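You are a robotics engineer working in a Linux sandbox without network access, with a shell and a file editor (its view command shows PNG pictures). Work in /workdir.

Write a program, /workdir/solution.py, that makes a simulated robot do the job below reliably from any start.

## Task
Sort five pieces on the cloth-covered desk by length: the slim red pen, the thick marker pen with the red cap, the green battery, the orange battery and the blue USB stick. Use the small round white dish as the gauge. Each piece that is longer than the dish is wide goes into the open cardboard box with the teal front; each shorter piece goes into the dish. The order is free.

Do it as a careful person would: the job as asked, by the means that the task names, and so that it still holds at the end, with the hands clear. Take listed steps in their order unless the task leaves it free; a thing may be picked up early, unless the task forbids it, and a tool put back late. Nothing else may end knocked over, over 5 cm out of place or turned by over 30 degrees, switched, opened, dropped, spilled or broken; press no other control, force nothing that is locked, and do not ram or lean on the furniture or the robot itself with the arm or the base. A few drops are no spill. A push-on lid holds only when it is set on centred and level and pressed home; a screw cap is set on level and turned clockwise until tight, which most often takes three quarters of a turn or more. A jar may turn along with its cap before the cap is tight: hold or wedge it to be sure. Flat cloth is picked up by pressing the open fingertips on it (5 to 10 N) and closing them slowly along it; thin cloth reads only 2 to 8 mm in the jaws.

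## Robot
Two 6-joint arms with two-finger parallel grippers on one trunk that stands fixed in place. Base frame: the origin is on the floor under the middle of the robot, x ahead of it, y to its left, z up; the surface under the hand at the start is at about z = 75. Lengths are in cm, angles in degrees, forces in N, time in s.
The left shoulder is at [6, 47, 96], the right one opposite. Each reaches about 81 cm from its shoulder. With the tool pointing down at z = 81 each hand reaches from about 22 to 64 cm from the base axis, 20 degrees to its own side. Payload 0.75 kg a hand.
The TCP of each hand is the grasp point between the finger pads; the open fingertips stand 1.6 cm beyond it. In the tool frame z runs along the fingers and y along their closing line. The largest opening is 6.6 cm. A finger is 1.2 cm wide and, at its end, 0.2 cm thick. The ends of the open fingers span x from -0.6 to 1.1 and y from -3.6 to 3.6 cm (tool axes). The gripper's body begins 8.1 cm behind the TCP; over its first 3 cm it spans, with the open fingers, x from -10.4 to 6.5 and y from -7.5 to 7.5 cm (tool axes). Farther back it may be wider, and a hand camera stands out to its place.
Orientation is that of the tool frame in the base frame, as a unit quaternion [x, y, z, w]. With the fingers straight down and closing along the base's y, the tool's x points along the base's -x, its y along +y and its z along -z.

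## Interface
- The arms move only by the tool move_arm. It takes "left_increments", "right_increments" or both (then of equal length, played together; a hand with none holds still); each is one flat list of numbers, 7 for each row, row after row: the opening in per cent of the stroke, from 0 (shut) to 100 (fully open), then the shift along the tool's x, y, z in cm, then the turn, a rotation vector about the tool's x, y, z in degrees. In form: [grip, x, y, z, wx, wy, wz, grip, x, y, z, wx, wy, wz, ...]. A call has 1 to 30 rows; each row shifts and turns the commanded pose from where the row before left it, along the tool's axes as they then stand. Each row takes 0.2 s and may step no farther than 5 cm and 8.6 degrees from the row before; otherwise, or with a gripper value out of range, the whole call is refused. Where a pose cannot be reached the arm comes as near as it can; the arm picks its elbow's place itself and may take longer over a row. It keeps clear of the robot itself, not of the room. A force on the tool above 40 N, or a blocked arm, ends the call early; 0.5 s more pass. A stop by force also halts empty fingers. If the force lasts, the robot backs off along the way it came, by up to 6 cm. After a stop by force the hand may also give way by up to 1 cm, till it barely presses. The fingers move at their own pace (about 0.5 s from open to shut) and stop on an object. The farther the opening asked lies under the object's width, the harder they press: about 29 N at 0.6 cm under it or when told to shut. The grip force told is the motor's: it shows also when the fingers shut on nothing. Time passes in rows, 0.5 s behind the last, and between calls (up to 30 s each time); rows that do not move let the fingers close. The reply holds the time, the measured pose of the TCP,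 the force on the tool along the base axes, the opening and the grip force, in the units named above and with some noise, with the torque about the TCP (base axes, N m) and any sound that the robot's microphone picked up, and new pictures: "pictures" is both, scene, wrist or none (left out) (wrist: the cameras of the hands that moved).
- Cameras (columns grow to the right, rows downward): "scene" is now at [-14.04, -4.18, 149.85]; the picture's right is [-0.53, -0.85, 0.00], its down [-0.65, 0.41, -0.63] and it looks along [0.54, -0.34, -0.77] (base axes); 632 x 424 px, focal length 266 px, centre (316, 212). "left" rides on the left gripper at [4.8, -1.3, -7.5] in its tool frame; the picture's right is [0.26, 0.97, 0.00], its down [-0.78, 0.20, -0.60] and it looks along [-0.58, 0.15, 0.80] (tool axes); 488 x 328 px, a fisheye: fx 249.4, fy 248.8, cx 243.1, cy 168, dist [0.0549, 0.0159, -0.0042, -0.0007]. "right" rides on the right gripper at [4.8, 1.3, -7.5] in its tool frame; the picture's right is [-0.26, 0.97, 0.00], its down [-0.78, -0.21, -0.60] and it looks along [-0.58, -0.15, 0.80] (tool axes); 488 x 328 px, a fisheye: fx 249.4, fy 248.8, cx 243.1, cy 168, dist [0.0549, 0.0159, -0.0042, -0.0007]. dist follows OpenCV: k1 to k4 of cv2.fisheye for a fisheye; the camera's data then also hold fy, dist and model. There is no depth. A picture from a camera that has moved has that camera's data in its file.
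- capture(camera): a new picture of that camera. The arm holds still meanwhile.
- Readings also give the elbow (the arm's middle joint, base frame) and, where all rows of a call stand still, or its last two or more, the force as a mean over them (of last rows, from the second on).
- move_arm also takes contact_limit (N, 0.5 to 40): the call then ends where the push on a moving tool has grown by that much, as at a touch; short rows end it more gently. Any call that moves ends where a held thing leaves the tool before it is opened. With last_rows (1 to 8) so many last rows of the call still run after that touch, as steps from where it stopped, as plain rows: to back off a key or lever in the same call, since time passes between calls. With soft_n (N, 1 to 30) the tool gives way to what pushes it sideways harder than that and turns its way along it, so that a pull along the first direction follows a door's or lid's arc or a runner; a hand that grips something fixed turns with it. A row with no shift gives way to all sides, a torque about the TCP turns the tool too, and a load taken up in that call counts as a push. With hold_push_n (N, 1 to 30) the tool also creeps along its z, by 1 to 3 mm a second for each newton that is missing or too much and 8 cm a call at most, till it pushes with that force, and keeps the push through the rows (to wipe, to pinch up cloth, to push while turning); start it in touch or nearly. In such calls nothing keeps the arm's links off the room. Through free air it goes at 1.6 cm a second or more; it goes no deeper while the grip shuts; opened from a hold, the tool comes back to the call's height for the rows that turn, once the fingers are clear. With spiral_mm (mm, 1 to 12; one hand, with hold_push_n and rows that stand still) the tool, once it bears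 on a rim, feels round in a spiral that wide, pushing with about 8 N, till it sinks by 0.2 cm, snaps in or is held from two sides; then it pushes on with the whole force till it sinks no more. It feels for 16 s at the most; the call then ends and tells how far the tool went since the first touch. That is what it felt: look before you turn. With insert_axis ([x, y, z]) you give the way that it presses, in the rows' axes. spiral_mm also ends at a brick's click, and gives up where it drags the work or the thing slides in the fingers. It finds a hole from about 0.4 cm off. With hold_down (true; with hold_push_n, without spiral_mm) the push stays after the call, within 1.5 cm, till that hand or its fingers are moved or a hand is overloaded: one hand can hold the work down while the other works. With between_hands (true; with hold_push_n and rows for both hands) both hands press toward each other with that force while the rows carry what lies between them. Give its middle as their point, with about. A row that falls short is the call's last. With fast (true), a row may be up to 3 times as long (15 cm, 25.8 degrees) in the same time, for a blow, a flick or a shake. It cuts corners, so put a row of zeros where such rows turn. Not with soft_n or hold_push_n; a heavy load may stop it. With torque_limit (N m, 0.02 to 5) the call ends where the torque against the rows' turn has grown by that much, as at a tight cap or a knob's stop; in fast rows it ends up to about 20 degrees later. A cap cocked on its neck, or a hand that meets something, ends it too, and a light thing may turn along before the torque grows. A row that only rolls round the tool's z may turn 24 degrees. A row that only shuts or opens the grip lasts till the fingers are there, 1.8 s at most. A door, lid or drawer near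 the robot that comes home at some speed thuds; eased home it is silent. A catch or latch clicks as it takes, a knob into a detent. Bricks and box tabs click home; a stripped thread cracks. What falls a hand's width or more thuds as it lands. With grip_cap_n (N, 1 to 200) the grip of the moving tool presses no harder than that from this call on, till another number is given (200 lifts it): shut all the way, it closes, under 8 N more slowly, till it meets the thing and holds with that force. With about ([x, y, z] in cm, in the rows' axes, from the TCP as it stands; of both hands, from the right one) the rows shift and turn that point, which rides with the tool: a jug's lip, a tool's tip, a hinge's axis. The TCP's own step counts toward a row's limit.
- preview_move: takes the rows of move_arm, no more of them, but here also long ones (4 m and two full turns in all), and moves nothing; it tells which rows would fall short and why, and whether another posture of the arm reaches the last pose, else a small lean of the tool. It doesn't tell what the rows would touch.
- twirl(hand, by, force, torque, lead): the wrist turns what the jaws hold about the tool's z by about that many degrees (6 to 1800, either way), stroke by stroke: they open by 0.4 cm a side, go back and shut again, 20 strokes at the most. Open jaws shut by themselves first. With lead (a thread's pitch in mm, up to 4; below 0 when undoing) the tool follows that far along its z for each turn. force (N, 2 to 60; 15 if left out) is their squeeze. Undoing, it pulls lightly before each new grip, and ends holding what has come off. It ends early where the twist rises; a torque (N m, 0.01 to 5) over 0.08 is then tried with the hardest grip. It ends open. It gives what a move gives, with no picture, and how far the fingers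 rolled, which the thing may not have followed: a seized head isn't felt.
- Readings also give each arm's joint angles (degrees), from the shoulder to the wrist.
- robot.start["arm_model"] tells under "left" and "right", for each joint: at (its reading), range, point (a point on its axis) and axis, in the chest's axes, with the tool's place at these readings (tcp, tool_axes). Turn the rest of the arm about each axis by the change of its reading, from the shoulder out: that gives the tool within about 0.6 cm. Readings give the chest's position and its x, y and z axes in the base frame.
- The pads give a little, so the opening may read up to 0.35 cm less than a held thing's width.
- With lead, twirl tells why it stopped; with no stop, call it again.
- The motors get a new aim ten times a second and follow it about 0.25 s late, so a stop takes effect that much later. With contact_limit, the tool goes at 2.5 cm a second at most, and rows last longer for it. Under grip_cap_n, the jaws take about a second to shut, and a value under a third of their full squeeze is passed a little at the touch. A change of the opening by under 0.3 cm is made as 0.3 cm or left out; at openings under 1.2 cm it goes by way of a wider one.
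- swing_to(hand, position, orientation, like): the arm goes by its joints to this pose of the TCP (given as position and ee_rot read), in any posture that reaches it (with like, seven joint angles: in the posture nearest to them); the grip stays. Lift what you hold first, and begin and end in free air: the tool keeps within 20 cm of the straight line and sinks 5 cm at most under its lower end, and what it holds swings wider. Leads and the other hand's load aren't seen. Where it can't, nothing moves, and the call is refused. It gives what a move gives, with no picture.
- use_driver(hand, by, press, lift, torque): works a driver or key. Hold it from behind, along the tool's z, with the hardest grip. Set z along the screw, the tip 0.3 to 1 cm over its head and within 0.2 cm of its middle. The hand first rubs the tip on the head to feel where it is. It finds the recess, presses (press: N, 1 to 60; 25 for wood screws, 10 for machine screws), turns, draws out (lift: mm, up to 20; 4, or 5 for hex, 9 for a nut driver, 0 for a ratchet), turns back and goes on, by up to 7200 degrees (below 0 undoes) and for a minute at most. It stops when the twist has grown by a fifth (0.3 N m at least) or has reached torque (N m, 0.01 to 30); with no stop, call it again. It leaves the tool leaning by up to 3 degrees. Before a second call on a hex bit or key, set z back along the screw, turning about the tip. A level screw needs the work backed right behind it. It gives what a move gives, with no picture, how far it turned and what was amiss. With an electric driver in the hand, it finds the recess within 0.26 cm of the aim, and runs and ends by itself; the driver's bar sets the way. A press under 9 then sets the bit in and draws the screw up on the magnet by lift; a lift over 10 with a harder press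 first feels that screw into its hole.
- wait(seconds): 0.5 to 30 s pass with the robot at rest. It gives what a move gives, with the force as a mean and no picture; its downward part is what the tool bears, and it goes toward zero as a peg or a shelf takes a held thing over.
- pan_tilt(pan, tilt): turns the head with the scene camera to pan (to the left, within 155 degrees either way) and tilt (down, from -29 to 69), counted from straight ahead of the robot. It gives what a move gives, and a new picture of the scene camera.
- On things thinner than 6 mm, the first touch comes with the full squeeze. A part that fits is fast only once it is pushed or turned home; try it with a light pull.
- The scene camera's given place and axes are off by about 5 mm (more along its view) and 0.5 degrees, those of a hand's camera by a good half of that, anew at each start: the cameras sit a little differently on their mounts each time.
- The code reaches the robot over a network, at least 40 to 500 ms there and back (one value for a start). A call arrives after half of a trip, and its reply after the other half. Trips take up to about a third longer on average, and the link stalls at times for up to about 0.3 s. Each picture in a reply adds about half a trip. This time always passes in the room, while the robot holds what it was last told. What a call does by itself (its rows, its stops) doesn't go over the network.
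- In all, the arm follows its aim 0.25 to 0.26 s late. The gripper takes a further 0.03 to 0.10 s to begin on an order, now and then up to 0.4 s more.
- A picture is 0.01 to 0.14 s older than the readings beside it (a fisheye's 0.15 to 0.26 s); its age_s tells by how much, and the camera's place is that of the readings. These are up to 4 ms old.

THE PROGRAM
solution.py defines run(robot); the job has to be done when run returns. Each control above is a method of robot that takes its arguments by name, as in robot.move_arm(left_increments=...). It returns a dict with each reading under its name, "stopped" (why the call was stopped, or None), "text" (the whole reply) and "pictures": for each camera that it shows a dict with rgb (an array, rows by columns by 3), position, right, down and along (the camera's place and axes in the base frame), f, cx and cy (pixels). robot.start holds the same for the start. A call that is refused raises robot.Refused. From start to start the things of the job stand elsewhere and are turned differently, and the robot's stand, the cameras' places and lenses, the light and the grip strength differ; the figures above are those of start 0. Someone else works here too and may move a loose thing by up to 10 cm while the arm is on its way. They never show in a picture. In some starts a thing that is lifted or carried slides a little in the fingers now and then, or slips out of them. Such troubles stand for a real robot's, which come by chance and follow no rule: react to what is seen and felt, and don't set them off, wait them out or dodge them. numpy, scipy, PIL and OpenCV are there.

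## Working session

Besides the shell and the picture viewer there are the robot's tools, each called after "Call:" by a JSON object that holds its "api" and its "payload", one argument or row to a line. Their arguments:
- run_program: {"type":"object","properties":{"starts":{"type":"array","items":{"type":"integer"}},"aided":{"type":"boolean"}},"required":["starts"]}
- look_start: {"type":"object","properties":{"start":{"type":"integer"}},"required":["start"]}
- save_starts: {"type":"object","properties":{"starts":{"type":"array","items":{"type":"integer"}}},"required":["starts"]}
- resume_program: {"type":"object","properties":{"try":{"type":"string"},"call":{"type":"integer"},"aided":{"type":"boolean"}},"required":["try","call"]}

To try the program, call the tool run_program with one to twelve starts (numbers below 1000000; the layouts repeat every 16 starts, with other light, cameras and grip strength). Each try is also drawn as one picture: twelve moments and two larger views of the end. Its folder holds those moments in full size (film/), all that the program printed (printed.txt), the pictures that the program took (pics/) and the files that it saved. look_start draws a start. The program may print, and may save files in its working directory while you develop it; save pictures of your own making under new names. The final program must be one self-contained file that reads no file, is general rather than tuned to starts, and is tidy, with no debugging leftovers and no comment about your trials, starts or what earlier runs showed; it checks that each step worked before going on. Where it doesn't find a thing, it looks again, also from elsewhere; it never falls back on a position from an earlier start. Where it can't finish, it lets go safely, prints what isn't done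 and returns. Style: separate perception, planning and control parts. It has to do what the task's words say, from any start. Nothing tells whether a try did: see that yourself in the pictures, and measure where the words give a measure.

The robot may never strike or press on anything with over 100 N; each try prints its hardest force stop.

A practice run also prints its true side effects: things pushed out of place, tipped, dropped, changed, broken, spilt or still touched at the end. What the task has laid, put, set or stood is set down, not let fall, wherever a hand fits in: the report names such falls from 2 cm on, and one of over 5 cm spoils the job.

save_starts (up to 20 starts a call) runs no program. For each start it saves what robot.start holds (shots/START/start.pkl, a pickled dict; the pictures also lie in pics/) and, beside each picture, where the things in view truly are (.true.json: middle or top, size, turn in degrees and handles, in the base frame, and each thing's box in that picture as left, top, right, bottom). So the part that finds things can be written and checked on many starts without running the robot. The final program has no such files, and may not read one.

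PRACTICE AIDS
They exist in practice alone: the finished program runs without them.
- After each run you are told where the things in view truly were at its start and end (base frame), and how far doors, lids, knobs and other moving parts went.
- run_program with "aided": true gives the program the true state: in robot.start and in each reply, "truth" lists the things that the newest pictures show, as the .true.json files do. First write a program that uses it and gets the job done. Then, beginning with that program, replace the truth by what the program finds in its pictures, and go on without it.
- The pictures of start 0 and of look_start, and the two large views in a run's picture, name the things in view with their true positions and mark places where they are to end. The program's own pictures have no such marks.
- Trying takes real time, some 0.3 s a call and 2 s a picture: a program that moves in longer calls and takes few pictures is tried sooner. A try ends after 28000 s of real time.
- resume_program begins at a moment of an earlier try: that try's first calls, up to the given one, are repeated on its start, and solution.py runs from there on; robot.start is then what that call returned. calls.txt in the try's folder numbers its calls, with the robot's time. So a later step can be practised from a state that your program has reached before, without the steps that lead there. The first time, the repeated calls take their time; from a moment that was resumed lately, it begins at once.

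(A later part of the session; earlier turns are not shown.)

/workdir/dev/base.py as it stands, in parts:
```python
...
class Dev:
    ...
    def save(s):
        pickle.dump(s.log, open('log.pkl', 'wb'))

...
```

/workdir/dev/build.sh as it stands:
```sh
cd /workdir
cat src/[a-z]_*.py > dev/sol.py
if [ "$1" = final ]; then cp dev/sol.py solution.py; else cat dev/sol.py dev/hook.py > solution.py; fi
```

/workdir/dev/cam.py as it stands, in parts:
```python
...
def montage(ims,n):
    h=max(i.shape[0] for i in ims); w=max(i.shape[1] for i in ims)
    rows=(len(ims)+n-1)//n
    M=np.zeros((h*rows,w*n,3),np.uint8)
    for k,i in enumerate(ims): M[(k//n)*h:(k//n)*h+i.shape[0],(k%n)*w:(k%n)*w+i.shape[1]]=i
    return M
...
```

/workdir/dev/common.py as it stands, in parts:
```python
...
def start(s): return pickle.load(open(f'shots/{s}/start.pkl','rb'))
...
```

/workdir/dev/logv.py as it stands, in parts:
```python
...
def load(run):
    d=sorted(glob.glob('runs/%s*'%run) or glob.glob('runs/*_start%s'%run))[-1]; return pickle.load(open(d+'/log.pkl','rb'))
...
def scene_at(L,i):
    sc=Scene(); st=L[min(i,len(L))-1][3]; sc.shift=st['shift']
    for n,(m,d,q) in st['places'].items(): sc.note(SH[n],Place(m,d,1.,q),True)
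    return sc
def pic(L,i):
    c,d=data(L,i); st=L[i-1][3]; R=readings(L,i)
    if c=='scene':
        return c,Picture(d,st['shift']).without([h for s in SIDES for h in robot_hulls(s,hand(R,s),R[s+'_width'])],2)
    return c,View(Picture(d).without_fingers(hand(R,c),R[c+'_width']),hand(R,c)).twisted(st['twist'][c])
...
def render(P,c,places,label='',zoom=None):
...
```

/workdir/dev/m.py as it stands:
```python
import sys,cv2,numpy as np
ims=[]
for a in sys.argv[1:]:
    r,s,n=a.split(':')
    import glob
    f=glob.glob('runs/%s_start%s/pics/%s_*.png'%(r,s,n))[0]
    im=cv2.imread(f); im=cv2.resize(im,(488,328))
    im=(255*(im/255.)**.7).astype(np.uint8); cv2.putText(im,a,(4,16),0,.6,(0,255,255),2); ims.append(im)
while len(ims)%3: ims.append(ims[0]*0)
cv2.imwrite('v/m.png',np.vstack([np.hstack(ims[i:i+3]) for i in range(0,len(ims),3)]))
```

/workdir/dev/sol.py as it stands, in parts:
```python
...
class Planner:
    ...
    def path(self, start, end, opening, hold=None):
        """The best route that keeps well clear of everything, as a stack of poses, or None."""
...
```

View /workdir/v/m.png

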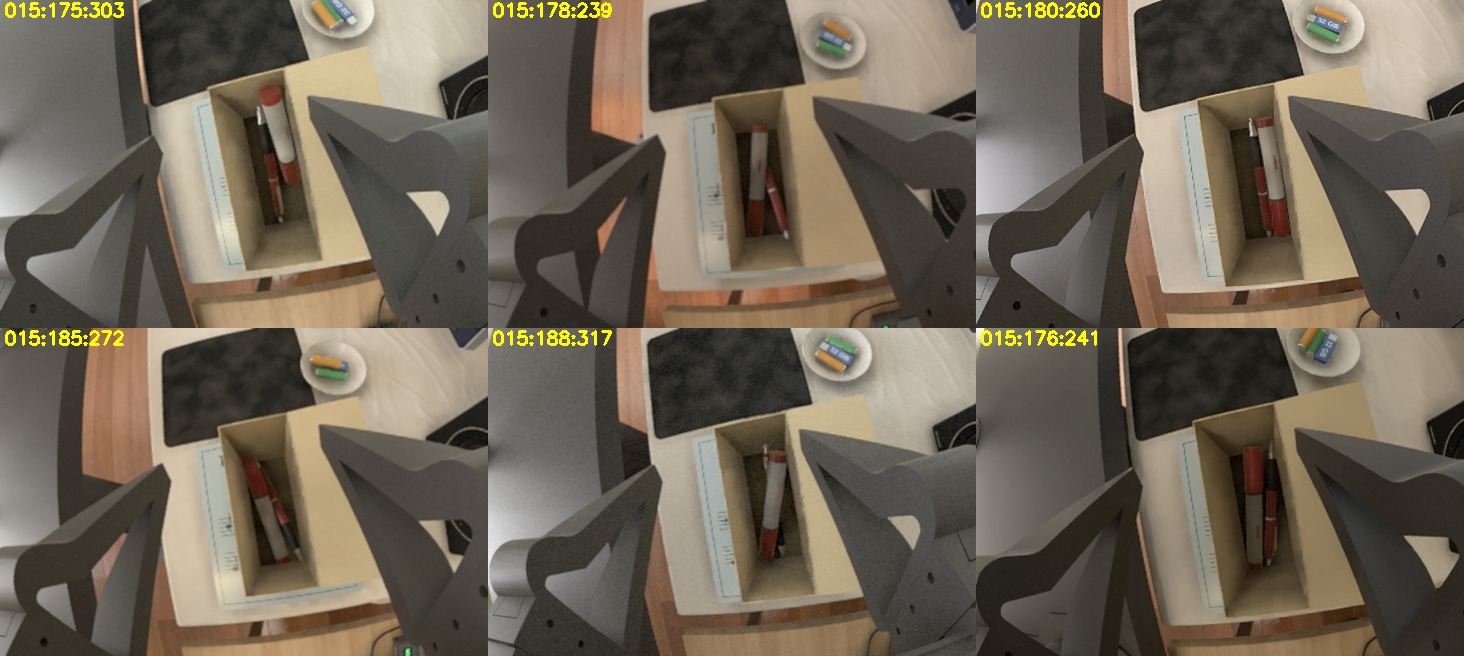

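```bash
cd /workdir; ls runs/015_start175/pics | grep png | tr '\n' ' '; echo; ls runs/015_start185/pics | grep png | tr '\n' ' '; echo; sed -n 208,226p runs/015_start175/calls.txt; cat runs/015_start175/pics/251_right.json | head -c 600; echo;  cat runs/015_start175/pics/248_right.json | head -c 600
```

```text
000_left.png 000_right.png 000_scene.png 006_scene.png 007_scene.png 012_left.png 016_left.png 020_left.png 038_left.png 042_scene.png 043_left.png 056_left.png 057_scene.png 059_left.png 064_left.png 069_left.png 087_left.png 091_scene.png 093_left.png 097_left.png 101_left.png 119_left.png 121_scene.png 122_left.png 134_left.png 135_scene.png 140_left.png 143_left.png 148_left.png 164_left.png 169_scene.png 170_left.png 182_left.png 183_scene.png 188_right.png 189_scene.png 194_right.png 197_right.png 201_right.png 215_right.png 219_scene.png 220_right.png 233_right.png 234_scene.png 236_scene.png 237_scene.png 239_left.png 244_right.png 245_scene.png 248_right.png 251_right.png 259_scene.png 261_right.png 262_scene.png 265_right.png 267_right.png 272_right.png 288_right.png 290_scene.png 291_right.png 303_right.png 306_scene.png 
000_left.png 000_right.png 000_scene.png 004_scene.png 005_scene.png 009_left.png 012_left.png 017_left.png 036_left.png 039_scene.png 040_left.png 053_left.png 054_scene.png 057_left.png 061_left.png 066_left.png 085_left.png 088_scene.png 089_left.png 102_left.png 103_scene.png 107_left.png 110_left.png 115_left.png 118_scene.png 120_scene.png 122_left.png 126_left.png 130_left.png 150_left.png 153_scene.png 154_left.png 166_left.png 167_scene.png 169_left.png 170_scene.png 173_left.png 176_left.png 181_left.png 199_left.png 203_scene.png 204_left.png 218_right.png 219_scene.png 221_right.png 222_scene.png 226_right.png 230_right.png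 234_right.png 254_right.png 258_scene.png 259_right.png 272_right.png 275_scene.png 
208 281.6 s move_arm
209 282.4 s move_arm
210 289.0 s move_arm
211 293.9 s move_arm
212 294.6 s move_arm
213 295.5 s move_arm
214 295.6 s capture
215 301.8 s move_arm
216 302.6 s move_arm
217 303.4 s move_arm
218 304.6 s move_arm
219 305.4 s move_arm
220 306.2 s move_arm
221 307.7 s move_arm
222 308.5 s move_arm
223 309.3 s move_arm
224 311.4 s wait
225 312.4 s move_arm
226 313.6 s move_arm
{"position": [23.48, -4.18, 91.98], "right": [0.8987, -0.2453, -0.3637], "down": [0.0275, -0.796, 0.6047], "along": [-0.4379, -0.5534, -0.7085], "f": 249.4, "cx": 243.1, "cy": 168.0, "fy": 248.8, "dist": [0.0549, 0.0159, -0.0042, -0.0007], "model": "fisheye", "age_s": 0.185}
{"position": [23.53, -3.08, 97.75], "right": [0.9555, -0.2069, -0.2102], "down": [-0.0315, -0.7804, 0.6245], "along": [-0.2933, -0.59, -0.7522], "f": 249.4, "cx": 243.1, "cy": 168.0, "fy": 248.8, "dist": [0.0549, 0.0159, -0.0042, -0.0007], "model": "fisheye", "age_s": 0.194}
```

```bash
cd /workdir; python dev/m.py 015:175:182 015:185:166 015:175:251 015:175:259 015:175:267 015:175:272
```

```text
(no output)
```

View /workdir/v/m.png

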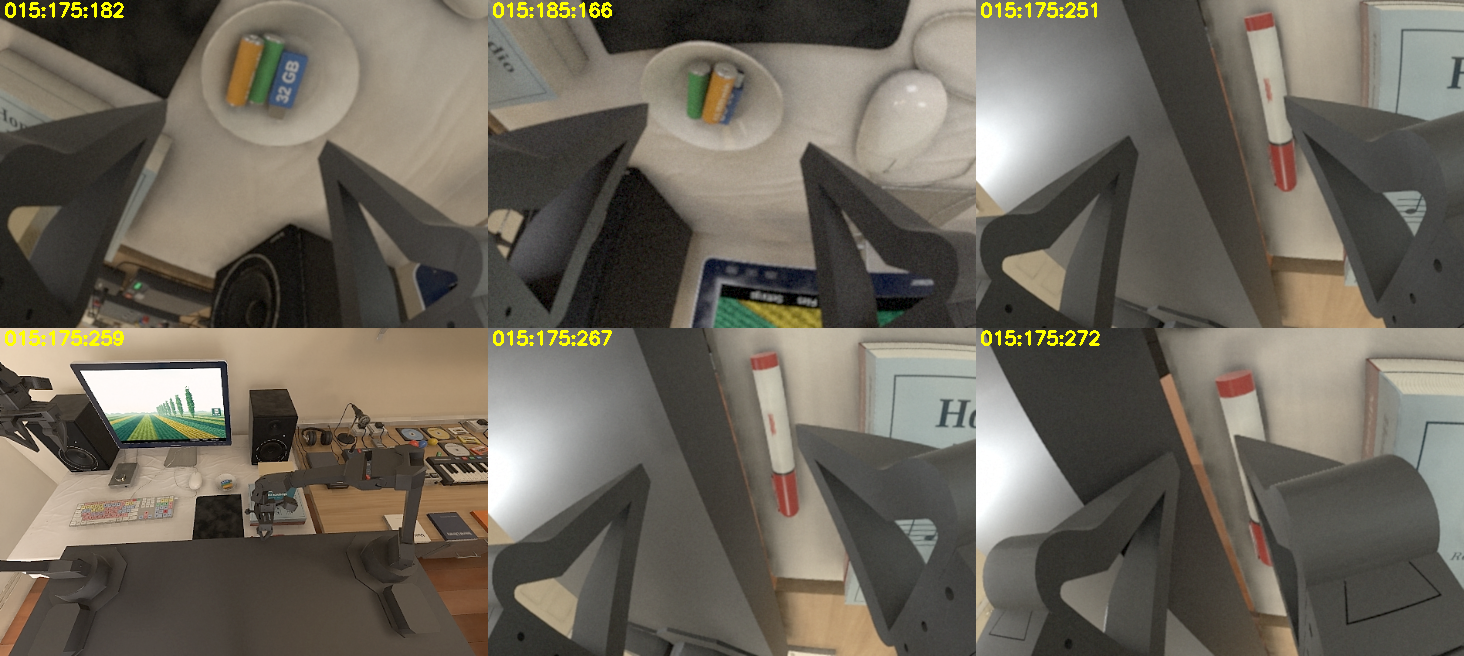

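```bash
cd /workdir; cp solution.py dev/final_015.py; cat > solution.py <<'EOF'
def run(robot):
    print(robot.start["text"][:1500])
    print(robot.wait(seconds=1.5)["text"][:1200])
EOF
```

```text
(no output)
```

Call:
{"api": "resume_program", "payload": {
  "try": "runs/015_start175",
  "call": 223
}}

```text
start 175: the program ran to its end; ended at 311 s after 1 calls; force stops 0; side effects: none; picture: runs/016_start175/film.png
truly, at the start (base frame, cm): pen middle [26.6, 7.5, 75.8], turned -73.0 degrees; software box middle [35.7, -16.1, 86.8], turned -90.0 degrees; marker pen middle [20.5, -12.0, 75.9], turned -90.0 degrees; rechargeable battery middle [40.0, 14.0, 76.0], turned -90.0 degrees; trinket dish middle [50.0, 5.0, 76.2], turned -90.0 degrees; rechargeable battery middle [35.5, 0.1, 76.0], turned -96.0 degrees; usb stick middle [32.0, 12.5, 75.8], turned 0.0 degrees; software box lid middle [41.5, -16.2, 94.2], turned to 170.0 degrees (shut 0.0, open 170.0); handbook cover middle [36.1, -17.0, 79.9], turned to -0.0 degrees (shut 0.0, open 175.0); handbook middle [36.0, -17.0, 78.7], turned -91.0 degrees; course book cover middle [36.0, -17.1, 77.5], turned to -0.0 degrees (shut 0.0, open 175.0); mouse mat middle [31.3, 8.2, 75.1], turned -90.0 degrees; course book middle [36.0, -17.1, 76.2], turned -91.0 degrees; keypad enter key middle [34.5, 29.7, 75.9], slid to -0.0 (shut 0.0, open 0.2); keypad plus key middle [37.3, 29.8, 76.2], slid to -0.0 (shut 0.0, open 0.2); keypad minus key middle [39.2, 29.9, 76.4], slid to -0.0 (shut 0.0, open 0.2)
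truly, at the end (base frame, cm): pen middle [35.4, -16.1, 83.2], turned 88.0 degrees; software box middle [35.7, -16.1, 86.8], turned -90.0 degrees; marker pen middle [20.5, -12.0, 75.9], turned -90.0 degrees; rechargeable battery middle [48.7, 4.8, 76.5], turned -71.0 degrees; trinket dish middle [50.0, 5.0, 76.2], turned -90.0 degrees; rechargeable battery middle [47.6, 4.2, 77.0], turned 108.0 degrees; usb stick middle [50.7, 4.6, 76.3], turned -158.0 degrees; handbook cover middle [36.1, -17.0, 79.9], turned to -0.0 degrees (shut 0.0, open 175.0); handbook middle [36.0, -17.0, 78.7], turned -91.0 degrees; course book cover middle [36.0, -17.1, 77.5], turned to -0.0 degrees (shut 0.0, open 175.0); course book middle [36.0, -17.1, 76.2], turned -91.0 degrees; mouse mat middle [30.6, 8.2, 75.1], turned -89.0 degrees; software box lid middle [41.5, -16.2, 94.2], turned to 170.0 degrees (shut 0.0, open 170.0); slash key middle [34.4, 48.6, 76.0], slid to -0.0 (shut 0.0, open 0.2); menu key middle [32.5, 48.1, 75.9], slid to -0.0 (shut 0.0, open 0.2); second shift key middle [34.6, 45.6, 76.0], slid to -0.0 (shut 0.0, open 0.2)
truly, parts that move: software box lid turns from 0 (shut) to 170 (open) degrees: 170 at the start, 170 to 170 on the way, 170 at the end; handbook cover turns from 0 (shut) to 175 (open) degrees: -0 at the start, -0 to -0 on the way, -0 at the end; course book cover turns from 0 (shut) to 175 (open) degrees: -0 at the start, -0 to -0 on the way, -0 at the end; keypad enter key slides from 0 (shut) to 2 (open) mm: -0 at the start, -0 to -0 on the way, -0 at the end; keypad plus key slides from 0 (shut) to 2 (open) mm: -0 at the start, -0 to -0 on the way, -0 at the end; keypad minus key slides from 0 (shut) to 2 (open) mm: -0 at the start, -0 to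 -0 on the way, -0 at the end; slash key slides from 0 (shut) to 2 (open) mm: -0 at the start, -0 to -0 on the way, -0 at the end; menu key slides from 0 (shut) to 2 (open) mm: -0 at the start, -0 to -0 on the way, -0 at the end
time_s: 309.3
left_position: [30.06, 47.25, 117.05]
left_ee_rot: [-0.008, 0.999, -0.021, -0.035]
left_ft_force: [-1.2, -1.0, 0.5]
left_ft_torque: [0.03, 0.04, 0.01]
left_width: 6.56
left_finger_force: 0.1
left_joint angles: [-2.5, -16.2, 0.0, 85.7, 2.5, 114.6, -0.7]
left_elbow: [3.4, 46.9, 126.52]
right_position: [19.59, -8.66, 84.44]
right_ee_rot: [0.691, 0.698, -0.12, -0.145]
right_ft_force: [-1.0, -0.7, 5.9]
right_ft_torque: [-0.32, 0.15, 0.13]
right_width: 2.59
right_finger_force: 0.0
right_joint angles: [61.0, 26.2, 0.0, 98.9, 21.7, 65.7, 139.5]
right_elbow: [15.0, -30.69, 120.31]
right hand out of reach, approached as far as the arm can: row 1 (row 1: the arm would meet the robot's body; short by 1.5 cm and 0.0 degrees)
right joints allow a turn about the tool's z of: [30.0, -310.0]
chest position: [0.02, 0.01, 96.0]
chest axes: [[1.0, 0.0, 0.0], [0.0, 1.0, 0.0], [0.0, 0.0, 1.0]]
head pan, tilt: [-3.0, 52.0]
time_s: 311.4
left_position: [30.07, 47.25, 117.05]
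left_ee_rot: [-0.008, 0.999, -0.021, -0.036]
left_ft_force: [-0.9, -0.7, -0.7]
left_mean force: [-1.23, -0.23, -0.09]
left_ft_torque: [-0.01, 0.02, -0.03]
left_width: 6.56
left_finger_force: 0.1
left_joint angles: [-2.5, -16.1, 0.0, 85.7, 2.5, 114.6, -0.7]
left_elbow: [3.4, 46.9, 126.52]
right_position: [19.58, -8.69, 84.4]
right_ee_rot: [0.691, 0.698, -0.121, -0.144]
right_ft_force: [-1.6, -0.9, 5.6]
right_mean force: [-0.86, -0.91, 5.2]
right_ft_torque: [-0.24, 0.11, 0.12]
right_width: 2.59
right_finger_force: 0.1
right_joint angles: [61.0, 26.3, 0.0, 98.9, 21.7, 65.7, 139.5]
right_elbow: [15.0, -30.69, 120.31]
chest position: [0.02, 0.01, 96.0]
chest axes: [[1.0, 0.0, 0.0], [0.0, 1.0, 0.0], [0.0, 0.0, 1.0]]
head pan, tilt: [-3.0, 52.0]
```

```bash
cd /workdir; sh dev/build.sh final; cmp solution.py dev/final_015.py && echo same; sh dev/build.sh
```

```text
same
```

Call:
{"api": "run_program", "payload": {
  "starts": [191,207,223,239,255,271]
}}

```text
start 191: the program ran to its end; ended at 308 s after 222 calls; force stops 0; side effects: none; picture: runs/017_start191/film.png
truly, at the start (base frame, cm): pen middle [26.6, 7.5, 75.8], turned -73.0 degrees; software box middle [35.7, -16.1, 86.8], turned -90.0 degrees; marker pen middle [20.5, -12.0, 75.9], turned -90.0 degrees; rechargeable battery middle [40.0, 14.0, 76.0], turned -90.0 degrees; trinket dish middle [50.0, 5.0, 76.2], turned -90.0 degrees; rechargeable battery middle [35.5, 0.1, 76.0], turned -96.0 degrees; usb stick middle [32.0, 12.5, 75.8], turned 0.0 degrees; software box lid middle [41.5, -16.2, 94.2], turned to 170.0 degrees (shut 0.0, open 170.0); handbook cover middle [36.1, -17.0, 79.9], turned to -0.0 degrees (shut 0.0, open 175.0); handbook middle [36.0, -17.0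, 78.7], turned -91.0 degrees; mouse mat middle [31.3, 8.2, 75.1], turned -90.0 degrees; course book middle [36.0, -17.1, 76.2], turned -91.0 degrees; keypad enter key middle [34.5, 29.7, 75.9], slid to -0.0 (shut 0.0, open 0.2); keypad plus key middle [37.3, 29.8, 76.2], slid to -0.0 (shut 0.0, open 0.2); keypad dot key middle [33.4, 31.5, 75.9], slid to -0.0 (shut 0.0, open 0.2); keypad minus key middle [39.2, 29.9, 76.4], slid to -0.0 (shut 0.0, open 0.2)
truly, at the end (base frame, cm): pen middle [36.0, -16.1, 82.9], turned 85.0 degrees; software box middle [35.7, -16.1, 86.8], turned -90.0 degrees; marker pen middle [34.2, -20.1, 87.1], turned 90.0 degrees; rechargeable battery middle [48.6, 4.2, 76.5], turned -61.0 degrees; trinket dish middle [50.1, 5.0, 76.2], turned -90.0 degrees; rechargeable battery middle [50.4, 7.7, 77.0], turned -26.0 degrees; usb stick middle [50.3, 4.4, 76.3], turned -151.0 degrees; software box lid middle [41.5, -16.2, 94.2], turned to 170.0 degrees (shut 0.0, open 170.0); headphone plug middle [47.0, -49.5, 79.3], turned -90.0 degrees; menu key middle [32.5, 48.1, 75.9], slid to -0.0 (shut 0.0, open 0.2); second shift key middle [34.6, 45.6, 76.0], slid to -0.0 (shut 0.0, open 0.2); second ctrl key middle [32.7, 45.0, 75.9], slid to -0.0 (shut 0.0, open 0.2); second alt key middle [32.4, 50.7, 75.9], slid to -0.0 (shut 0.0, open 0.2); enter key middle [36.5, 45.2, 76.2], slid to -0.0 (shut 0.0, open 0.2); comma key middle [34.2, 52.4, 76.0], slid to -0.0 (shut 0.0, open 0.2); backspace key middle [40.2, 45.2, 76.5], slid to -0.0 (shut 0.0, open 0.2)
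truly, parts that move: software box lid turns from 0 (shut) to 170 (open) degrees: 170 at the start, 170 to 170 on the way, 170 at the end; handbook cover turns from 0 (shut) to 175 (open) degrees: -0 at the start, -0 to -0 on the way, -0 at the end; keypad enter key slides from 0 (shut) to 2 (open) mm: -0 at the start, -0 to -0 on the way, -0 at the end; keypad plus key slides from 0 (shut) to 2 (open) mm: -0 at the start, -0 to -0 on the way, -0 at the end; keypad dot key slides from 0 (shut) to 2 (open) mm: -0 at the start, -0 to -0 on the way, -0 at the end; keypad minus key slides from 0 (shut) to 2 (open) mm: -0 at the start, -0 to -0 on the way, -0 at the end; menu key slides from 0 (shut) to 2 (open) mm: -0 at the start, -0 to -0 on the way, -0 at the end; slash key slides from 0 (shut) to 2 (open) mm: -0 at the start, -0 to -0 on the way, -0 at the end
The blue USB stick is in the dish: it is 5.4 cm long, the dish 11.0 cm wide.
The green battery is in the dish: it is 4.8 cm long, the dish 11.0 cm wide.
The orange battery is in the dish: it is 4.8 cm long, the dish 11.0 cm wide.
The slim red pen is in the box: it is 14.0 cm long, the dish 11.0 cm wide.
The thick marker pen is in the box: it is 13.0 cm long, the dish 11.0 cm wide.

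start 207: the program ran to its end; ended at 330 s after 227 calls; force stops 0; side effects: none; picture: runs/017_start207/film.png
truly, at the start (base frame, cm): pen middle [26.6, 7.5, 75.8], turned -74.0 degrees; software box middle [35.7, -16.1, 86.8], turned -90.0 degrees; marker pen middle [20.5, -12.0, 75.9], turned -90.0 degrees; rechargeable battery middle [40.0, 14.0, 76.0], turned -90.0 degrees; trinket dish middle [50.0, 5.0, 76.2], turned -90.0 degrees; rechargeable battery middle [35.5, 0.1, 76.0], turned -96.0 degrees; usb stick middle [32.0, 12.5, 75.8], turned 0.0 degrees; software box lid middle [41.5, -16.2, 94.2], turned to 170.0 degrees (shut 0.0, open 170.0); handbook cover middle [36.1, -17.0, 79.9], turned to -0.0 degrees (shut 0.0, open 175.0); handbook middle [36.0, -17.0, 78.7], turned -91.0 degrees; course book cover middle [36.0, -17.1, 77.5], turned to -0.0 degrees (shut 0.0, open 175.0); course book middle [36.0, -17.1, 76.2], turned -91.0 degrees; mouse mat middle [31.3, 8.2, 75.1], turned -90.0 degrees; keypad enter key middle [34.5, 29.7, 75.9], slid to -0.0 (shut 0.0, open 0.2); keypad plus key middle [37.3, 29.8, 76.2], slid to -0.0 (shut 0.0, open 0.2); keypad minus key middle [39.2, 29.9, 76.4], slid to -0.0 (shut 0.0, open 0.2)
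truly, at the end (base frame, cm): pen middle [36.1, -16.1, 83.0], turned 88.0 degrees; software box middle [35.7, -16.1, 86.8], turned -90.0 degrees; marker pen middle [34.2, -19.4, 86.9], turned 88.0 degrees; rechargeable battery middle [49.6, 4.4, 76.5], turned -66.0 degrees; trinket dish middle [50.0, 5.0, 76.2], turned -90.0 degrees; rechargeable battery middle [48.2, 4.0, 76.7], turned 114.0 degrees; usb stick middle [51.2, 5.2, 76.3], turned -152.0 degrees; software box lid middle [41.5, -16.2, 94.2], turned to 170.0 degrees (shut 0.0, open 170.0); headphone plug middle [47.0, -49.5, 79.3], turned -90.0 degrees; menu key middle [32.6, 48.1, 75.9], slid to -0.0 (shut 0.0, open 0.2); second shift key middle [34.6, 45.6, 76.0], slid to -0.0 (shut 0.0, open 0.2); second ctrl key middle [32.7, 45.0, 75.9], slid to -0.0 (shut 0.0, open 0.2); second alt key middle [32.4, 50.7, 75.9], slid to -0.0 (shut 0.0, open 0.2); enter key middle [36.5, 45.2, 76.2], slid to -0.0 (shut 0.0, open 0.2); backspace key middle [40.2, 45.2, 76.5], slid to -0.0 (shut 0.0, open 0.2); computer keyboard middle [36.9, 49.4, 75.8], turned -87.0 degrees
truly, parts that move: software box lid turns from 0 (shut) to 170 (open) degrees: 170 at the start, 170 to 170 on the way, 170 at the end; handbook cover turns from 0 (shut) to 175 (open) degrees: -0 at the start, -0 to -0 on the way, -0 at the end; course book cover turns from 0 (shut) to 175 (open) degrees: -0 at the start, -0 to -0 on the way, -0 at the end; keypad enter key slides from 0 (shut) to 2 (open) mm: -0 at the start, -0 to -0 on the way, -0 at the end; keypad plus key slides from 0 (shut) to 2 (open) mm: -0 at the start, -0 to -0 on the way, -0 at the end; keypad minus key slides from 0 (shut) to 2 (open) mm: -0 at the start, -0 to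 -0 on the way, -0 at the end; slash key slides from 0 (shut) to 2 (open) mm: -0 at the start, -0 to -0 on the way, -0 at the end; menu key slides from 0 (shut) to 2 (open) mm: -0 at the start, -0 to -0 on the way, -0 at the end
The blue USB stick is in the dish: it is 5.1 cm long, the dish 11.0 cm wide.
The green battery is in the dish: it is 4.7 cm long, the dish 11.0 cm wide.
The orange battery is in the dish: it is 5.0 cm long, the dish 11.0 cm wide.
The slim red pen is in the box: it is 14.1 cm long, the dish 11.0 cm wide.
The thick marker pen is in the box: it is 13.8 cm long, the dish 11.0 cm wide.

start 223: the program ran to its end; ended at 366 s after 234 calls; force stops 0; side effects: none; picture: runs/017_start223/film.png
truly, at the start (base frame, cm): pen middle [26.6, 7.5, 75.8], turned -74.0 degrees; software box middle [35.7, -16.1, 86.8], turned -90.0 degrees; marker pen middle [20.5, -12.0, 75.9], turned -90.0 degrees; rechargeable battery middle [40.0, 14.0, 76.0], turned -90.0 degrees; trinket dish middle [50.0, 5.0, 76.2], turned -90.0 degrees; rechargeable battery middle [35.5, 0.1, 76.0], turned -96.0 degrees; usb stick middle [32.0, 12.5, 75.8], turned 0.0 degrees; software box lid middle [41.5, -16.2, 94.2], turned to 170.0 degrees (shut 0.0, open 170.0); handbook cover middle [36.1, -17.0, 79.9], turned to -0.0 degrees (shut 0.0, open 175.0); handbook middle [36.0, -17.0, 78.7], turned -91.0 degrees; course book cover middle [36.0, -17.1, 77.5], turned to -0.0 degrees (shut 0.0, open 175.0); mouse mat middle [31.3, 8.2, 75.1], turned -90.0 degrees; course book middle [36.0, -17.1, 76.2], turned -91.0 degrees; keypad enter key middle [34.5, 29.7, 75.9], slid to -0.0 (shut 0.0, open 0.2); keypad plus key middle [37.3, 29.8, 76.2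], slid to -0.0 (shut 0.0, open 0.2); keypad dot key middle [33.4, 31.5, 75.9], slid to -0.0 (shut 0.0, open 0.2)
truly, at the end (base frame, cm): pen middle [36.9, -16.1, 82.6], turned 77.0 degrees; software box middle [35.7, -16.1, 86.8], turned -90.0 degrees; marker pen middle [34.9, -16.1, 82.9], turned 83.0 degrees; rechargeable battery middle [48.2, 3.8, 76.5], turned -64.0 degrees; trinket dish middle [49.9, 4.6, 76.2], turned -82.0 degrees; rechargeable battery middle [50.5, 6.8, 76.8], turned -26.0 degrees; usb stick middle [50.3, 4.3, 76.3], turned 37.0 degrees; software box lid middle [41.5, -16.2, 94.2], turned to 170.0 degrees (shut 0.0, open 170.0); headphone plug middle [47.0, -49.5, 79.3], turned -90.0 degrees; menu key middle [32.6, 48.1, 75.9], slid to -0.0 (shut 0.0, open 0.2); second shift key middle [34.6, 45.6, 76.0], slid to -0.0 (shut 0.0, open 0.2); second ctrl key middle [32.7, 45.0, 75.9], slid to -0.0 (shut 0.0, open 0.2); enter key middle [36.5, 45.2, 76.2], slid to -0.0 (shut 0.0, open 0.2); backspace key middle [40.2, 45.2, 76.5], slid to -0.0 (shut 0.0, open 0.2); computer keyboard middle [36.9, 49.4, 75.8], turned -87.0 degrees; space bar middle [32.0, 57.9, 75.9], slid to -0.0 (shut 0.0, open 0.2)
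truly, parts that move: software box lid turns from 0 (shut) to 170 (open) degrees: 170 at the start, 170 to 170 on the way, 170 at the end; handbook cover turns from 0 (shut) to 175 (open) degrees: -0 at the start, -0 to -0 on the way, -0 at the end; course book cover turns from 0 (shut) to 175 (open) degrees: -0 at the start, -0 to -0 on the way, -0 at the end; keypad enter key slides from 0 (shut) to 2 (open) mm: -0 at the start, -0 to -0 on the way, -0 at the end; keypad plus key slides from 0 (shut) to 2 (open) mm: -0 at the start, -0 to -0 on the way, -0 at the end; keypad dot key slides from 0 (shut) to 2 (open) mm: -0 at the start, -0 to -0 on the way, -0 at the end; menu key slides from 0 (shut) to 2 (open) mm: -0 at the start, -0 to -0 on the way, -0 at the end; slash key slides from 0 (shut) to 2 (open) mm: -0 at the start, -0 to -0 on the way, -0 at the end
blue USB stick: it isn't where it was.
The blue USB stick is in the dish: it is 5.2 cm long, the dish 11.0 cm wide.
The green battery is in the dish: it is 4.7 cm long, the dish 11.0 cm wide.
The orange battery is in the dish: it is 4.7 cm long, the dish 11.0 cm wide.
The slim red pen is in the box: it is 13.8 cm long, the dish 11.0 cm wide.
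The thick marker pen is in the box: it is 13.3 cm long, the dish 11.0 cm wide.

start 239: the program ran to its end; ended at 12 s after 6 calls; force stops 0; side effects: none; picture: runs/017_start239/film.png
truly, at the start (base frame, cm): pen middle [26.6, 7.5, 75.8], turned -73.0 degrees; software box middle [35.7, -16.1, 86.8], turned -90.0 degrees; marker pen middle [20.5, -12.0, 75.9], turned -90.0 degrees; rechargeable battery middle [40.0, 14.0, 76.0], turned -90.0 degrees; trinket dish middle [50.0, 5.0, 76.2], turned -90.0 degrees; rechargeable battery middle [35.5, 0.1, 76.0], turned -96.0 degrees; usb stick middle [32.0, 12.5, 75.8], turned 0.0 degrees; software box lid middle [41.5, -16.2, 94.2], turned to 170.0 degrees (shut 0.0, open 170.0); handbook cover middle [36.1, -17.0, 79.9], turned to -0.0 degrees (shut 0.0, open 175.0); handbook middle [36.0, -17.0, 78.7], turned -91.0 degrees; course book cover middle [36.0, -17.1, 77.5], turned to -0.0 degrees (shut 0.0, open 175.0); course book middle [36.0, -17.1, 76.2], turned -91.0 degrees; mouse mat middle [31.3, 8.2, 75.1], turned -90.0 degrees; keypad enter key middle [34.5, 29.7, 75.9], slid to -0.0 (shut 0.0, open 0.2); keypad plus key middle [37.3, 29.8, 76.2], slid to -0.0 (shut 0.0, open 0.2); keypad minus key middle [39.2, 29.9, 76.4], slid to -0.0 (shut 0.0, open 0.2)
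truly, at the end (base frame, cm): pen middle [26.6, 7.5, 75.8], turned -73.0 degrees; software box middle [35.7, -16.1, 86.8], turned -90.0 degrees; marker pen middle [20.5, -12.0, 75.9], turned -90.0 degrees; rechargeable battery middle [40.0, 14.0, 76.0], turned -90.0 degrees; trinket dish middle [50.0, 5.0, 76.2], turned -90.0 degrees; rechargeable battery middle [35.5, 0.1, 76.0], turned -96.0 degrees; usb stick middle [32.0, 12.5, 75.8], turned 0.0 degrees; headphone plug middle [47.0, -49.5, 79.3], turned -90.0 degrees; software box lid middle [41.5, -16.2, 94.2], turned to 170.0 degrees (shut 0.0, open 170.0); slash key middle [34.4, 48.6, 76.0], slid to -0.0 (shut 0.0, open 0.2); menu key middle [32.5, 48.1, 75.9], slid to -0.0 (shut 0.0, open 0.2); second shift key middle [34.6, 45.6, 76.0], slid to -0.0 (shut 0.0, open 0.2); quote key middle [36.3, 47.8, 76.2], slid to -0.0 (shut 0.0, open 0.2); second ctrl key middle [32.7, 45.0, 75.9], slid to -0.0 (shut 0.0, open 0.2); dot key middle [34.3, 50.5, 76.0], slid to -0.0 (shut 0.0, open 0.2); semicolon key middle [36.2, 49.7, 76.2], slid to -0.0 (shut 0.0, open 0.2)
truly, parts that move: software box lid turns from 0 (shut) to 170 (open) degrees: 170 at the start, 170 to 170 on the way, 170 at the end; handbook cover turns from 0 (shut) to 175 (open) degrees: -0 at the start, -0 to -0 on the way, -0 at the end; course book cover turns from 0 (shut) to 175 (open) degrees: -0 at the start, -0 to -0 on the way, -0 at the end; keypad enter key slides from 0 (shut) to 2 (open) mm: -0 at the start, -0 to -0 on the way, -0 at the end; keypad plus key slides from 0 (shut) to 2 (open) mm: -0 at the start, -0 to -0 on the way, -0 at the end; keypad minus key slides from 0 (shut) to 2 (open) mm: -0 at the start, -0 to -0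 on the way, -0 at the end; slash key slides from 0 (shut) to 2 (open) mm: -0 at the start, -0 to -0 on the way, -0 at the end; menu key slides from 0 (shut) to 2 (open) mm: -0 at the start, -0 to -0 on the way, -0 at the end
Had to stop: the box, the mat and the dish weren't all found.
NOT DONE: the blue USB stick wasn't seen where it belongs.
NOT DONE: the green battery wasn't seen where it belongs.
NOT DONE: the orange battery wasn't seen where it belongs.
NOT DONE: the slim red pen wasn't seen where it belongs.
NOT DONE: the thick marker pen wasn't seen where it belongs.

start 255: the program ran to its end; ended at 350 s after 227 calls; force stops 0; side effects: none; picture: runs/017_start255/film.png
truly, at the start (base frame, cm): pen middle [26.6, 7.5, 75.8], turned -74.0 degrees; software box middle [35.7, -16.1, 86.8], turned -90.0 degrees; marker pen middle [20.5, -12.0, 75.9], turned -90.0 degrees; rechargeable battery middle [40.0, 14.0, 76.0], turned -90.0 degrees; trinket dish middle [50.0, 5.0, 76.2], turned -90.0 degrees; rechargeable battery middle [35.5, 0.1, 76.0], turned -96.0 degrees; usb stick middle [32.0, 12.5, 75.8], turned 0.0 degrees; software box lid middle [41.5, -16.2, 94.2], turned to 170.0 degrees (shut 0.0, open 170.0); handbook cover middle [36.1, -17.0, 79.9], turned to -0.0 degrees (shut 0.0, open 175.0); handbook middle [36.0, -17.0, 78.7], turned -91.0 degrees; course book cover middle [36.0, -17.1, 77.5], turned to -0.0 degrees (shut 0.0, open 175.0); course book middle [36.0, -17.1, 76.2], turned -91.0 degrees; mouse mat middle [31.3, 8.2, 75.1], turned -90.0 degrees; keypad enter key middle [34.5, 29.7, 75.9], slid to -0.0 (shut 0.0, open 0.2); keypad plus key middle [37.3, 29.8, 76.2], slid to -0.0 (shut 0.0, open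 0.2); keypad minus key middle [39.2, 29.9, 76.4], slid to -0.0 (shut 0.0, open 0.2)
truly, at the end (base frame, cm): pen middle [37.4, -15.4, 82.7], turned 78.0 degrees; software box middle [36.0, -15.4, 86.8], turned -92.0 degrees; marker pen middle [35.7, -17.4, 86.2], turned 90.0 degrees; rechargeable battery middle [48.4, 4.4, 76.5], turned -64.0 degrees; trinket dish middle [50.0, 5.0, 76.2], turned -90.0 degrees; rechargeable battery middle [51.8, 5.6, 76.5], turned 107.0 degrees; usb stick middle [50.1, 4.6, 76.3], turned -155.0 degrees; headphone plug middle [47.0, -49.5, 79.3], turned -90.0 degrees; software box lid middle [41.8, -15.5, 94.2], turned to 170.0 degrees (shut 0.0, open 170.0); menu key middle [32.6, 48.1, 75.9], slid to -0.0 (shut 0.0, open 0.2); slash key middle [34.4, 48.6, 76.0], slid to -0.0 (shut 0.0, open 0.2); second shift key middle [34.6, 45.6, 76.0], slid to -0.0 (shut 0.0, open 0.2); second ctrl key middle [32.7, 45.0, 75.9], slid to -0.0 (shut 0.0, open 0.2); quote key middle [36.3, 47.8, 76.2], slid to -0.0 (shut 0.0, open 0.2); dot key middle [34.3, 50.5, 76.0], slid to -0.0 (shut 0.0, open 0.2); second alt key middle [32.4, 50.7, 75.9], slid to -0.0 (shut 0.0, open 0.2)
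truly, parts that move: software box lid turns from 0 (shut) to 170 (open) degrees: 170 at the start, 170 to 170 on the way, 170 at the end; handbook cover turns from 0 (shut) to 175 (open) degrees: -0 at the start, -0 to -0 on the way, -0 at the end; course book cover turns from 0 (shut) to 175 (open) degrees: -0 at the start, -0 to -0 on the way, -0 at the end; keypad enter key slides from 0 (shut) to 2 (open) mm: -0 at the start, -0 to -0 on the way, -0 at the end; keypad plus key slides from 0 (shut) to 2 (open) mm: -0 at the start, -0 to -0 on the way, -0 at the end; keypad minus key slides from 0 (shut) to 2 (open) mm: -0 at the start, -0 to -0 on the way, -0 at the end; menu key slides from 0 (shut) to 2 (open) mm: -0 at the start, -0 to -0 on the way, -0 at the end; slash key slides from 0 (shut) to 2 (open) mm: -0 at the start, -0 to -0 on the way, -0 at the end
The blue USB stick is in the dish: it is 5.4 cm long, the dish 10.7 cm wide.
The green battery is in the dish: it is 4.9 cm long, the dish 10.7 cm wide.
The orange battery is in the dish: it is 4.6 cm long, the dish 10.7 cm wide.
The slim red pen is in the box: it is 13.8 cm long, the dish 10.7 cm wide.
The thick marker pen is in the box: it is 13.6 cm long, the dish 10.7 cm wide.

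start 271: the program ran to its end; ended at 461 s after 270 calls; force stops 0; side effects: none; picture: runs/017_start271/film.png
truly, at the start (base frame, cm): pen middle [26.6, 7.5, 75.8], turned -73.0 degrees; software box middle [35.7, -16.1, 86.8], turned -90.0 degrees; marker pen middle [20.5, -12.0, 75.9], turned -90.0 degrees; rechargeable battery middle [40.0, 14.0, 76.0], turned -90.0 degrees; trinket dish middle [50.0, 5.0, 76.2], turned -90.0 degrees; rechargeable battery middle [35.5, 0.1, 76.0], turned -96.0 degrees; usb stick middle [32.0, 12.5, 75.8], turned 0.0 degrees; software box lid middle [41.5, -16.2, 94.2], turned to 170.0 degrees (shut 0.0, open 170.0); handbook cover middle [36.1, -17.0, 79.9], turned to -0.0 degrees (shut 0.0, open 175.0); handbook middle [36.0, -17.0, 78.7], turned -91.0 degrees; course book cover middle [36.0, -17.1, 77.5], turned to -0.0 degrees (shut 0.0, open 175.0); mouse mat middle [31.3, 8.2, 75.1], turned -90.0 degrees; course book middle [36.0, -17.1, 76.2], turned -91.0 degrees; keypad enter key middle [34.5, 29.7, 75.9], slid to -0.0 (shut 0.0, open 0.2); keypad plus key middle [37.3, 29.8, 76.2], slid to -0.0 (shut 0.0, open 0.2); keypad dot key middle [33.4, 31.5, 75.9], slid to -0.0 (shut 0.0, open 0.2)
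truly, at the end (base frame, cm): pen middle [36.2, -13.6, 86.2], turned 87.0 degrees; software box middle [35.7, -16.1, 86.8], turned -90.0 degrees; marker pen middle [34.4, -16.1, 83.2], turned -87.0 degrees; rechargeable battery middle [48.4, 4.2, 76.5], turned -64.0 degrees; trinket dish middle [50.0, 5.0, 76.2], turned -90.0 degrees; rechargeable battery middle [51.5, 5.7, 76.5], turned -64.0 degrees; usb stick middle [50.1, 4.4, 76.3], turned -154.0 degrees; software box lid middle [41.5, -16.1, 94.2], turned to 170.0 degrees (shut 0.0, open 170.0); headphone plug middle [47.0, -49.5, 79.3], turned -90.0 degrees; menu key middle [32.5, 48.1, 75.9], slid to -0.0 (shut 0.0, open 0.2); slash key middle [34.4, 48.6, 76.0], slid to -0.0 (shut 0.0, open 0.2); second shift key middle [34.6, 45.6, 76.0], slid to -0.0 (shut 0.0, open 0.2); dot key middle [34.3, 50.5, 76.0], slid to -0.0 (shut 0.0, open 0.2); second alt key middle [32.4, 50.7, 75.9], slid to -0.0 (shut 0.0, open 0.2); second ctrl key middle [32.7, 45.0, 75.9], slid to -0.0 (shut 0.0, open 0.2); quote key middle [36.3, 47.8, 76.2], slid to -0.0 (shut 0.0, open 0.2)
truly, parts that move: software box lid turns from 0 (shut) to 170 (open) degrees: 170 at the start, 170 to 170 on the way, 170 at the end; handbook cover turns from 0 (shut) to 175 (open) degrees: -0 at the start, -0 to -0 on the way, -0 at the end; course book cover turns from 0 (shut) to 175 (open) degrees: -0 at the start, -0 to -0 on the way, -0 at the end; keypad enter key slides from 0 (shut) to 2 (open) mm: -0 at the start, -0 to -0 on the way, -0 at the end; keypad plus key slides from 0 (shut) to 2 (open) mm: -0 at the start, -0 to -0 on the way, -0 at the end; keypad dot key slides from 0 (shut) to 2 (open) mm: -0 at the start, -0 to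 -0 on the way, -0 at the end; slash key slides from 0 (shut) to 2 (open) mm: -0 at the start, -0 to -0 on the way, -0 at the end; menu key slides from 0 (shut) to 2 (open) mm: -0 at the start, -0 to -0 on the way, -0 at the end
blue USB stick: it isn't where it was.
thick marker pen: the left arm was stopped: stopped in row 4 (left hand): the held thing left the tool; the commanded pose is now the measured one.
The blue USB stick is in the dish: it is 5.4 cm long, the dish 10.9 cm wide.
The green battery is in the dish: it is 4.6 cm long, the dish 10.9 cm wide.
The orange battery is in the dish: it is 4.7 cm long, the dish 10.9 cm wide.
The slim red pen is in the box: it is 14.0 cm long, the dish 10.9 cm wide.
The thick marker pen is in the box: it is 13.8 cm long, the dish 10.9 cm wide.
```

```bash
cd /workdir; cat runs/017_start239/trace.txt; python - <<'EOF'
import sys; sys.path.insert(0,'dev')
from logv import *
L=load('239')
for i,e in enumerate(L): print(i+1,e[0],e[1] if e[0]=='pan_tilt' else '',{k:(np.round(v[0],1),round(v[2],2)) for k,v in e[3]['places'].items()})
ims=[]
for i in (3,4,5,6):
    c,P=pic(L,i); ims.append(render(P,c,scene_at(L,i+1).places,'%d %s'%(i,c))); print(P.white)
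save('v/m.png',montage(ims,2))
EOF
```

```text
cpu 0.425605998 calls 6 shift [0. 0. 0.]
1 move_arm  {}
2 move_arm  {}
3 pan_tilt {'pan': -3.0, 'tilt': 52.0} {}
4 pan_tilt {'pan': -25.0, 'tilt': 50.0} {}
5 pan_tilt {'pan': 20.0, 'tilt': 50.0} {}
6 pan_tilt {'pan': -10.0, 'tilt': 40.0} {}
[181.59 164.43 144.28]
[158.13 144.93 128.77]
[192.71 174.15 157.11]
[175.66 157.58 135.83]
```

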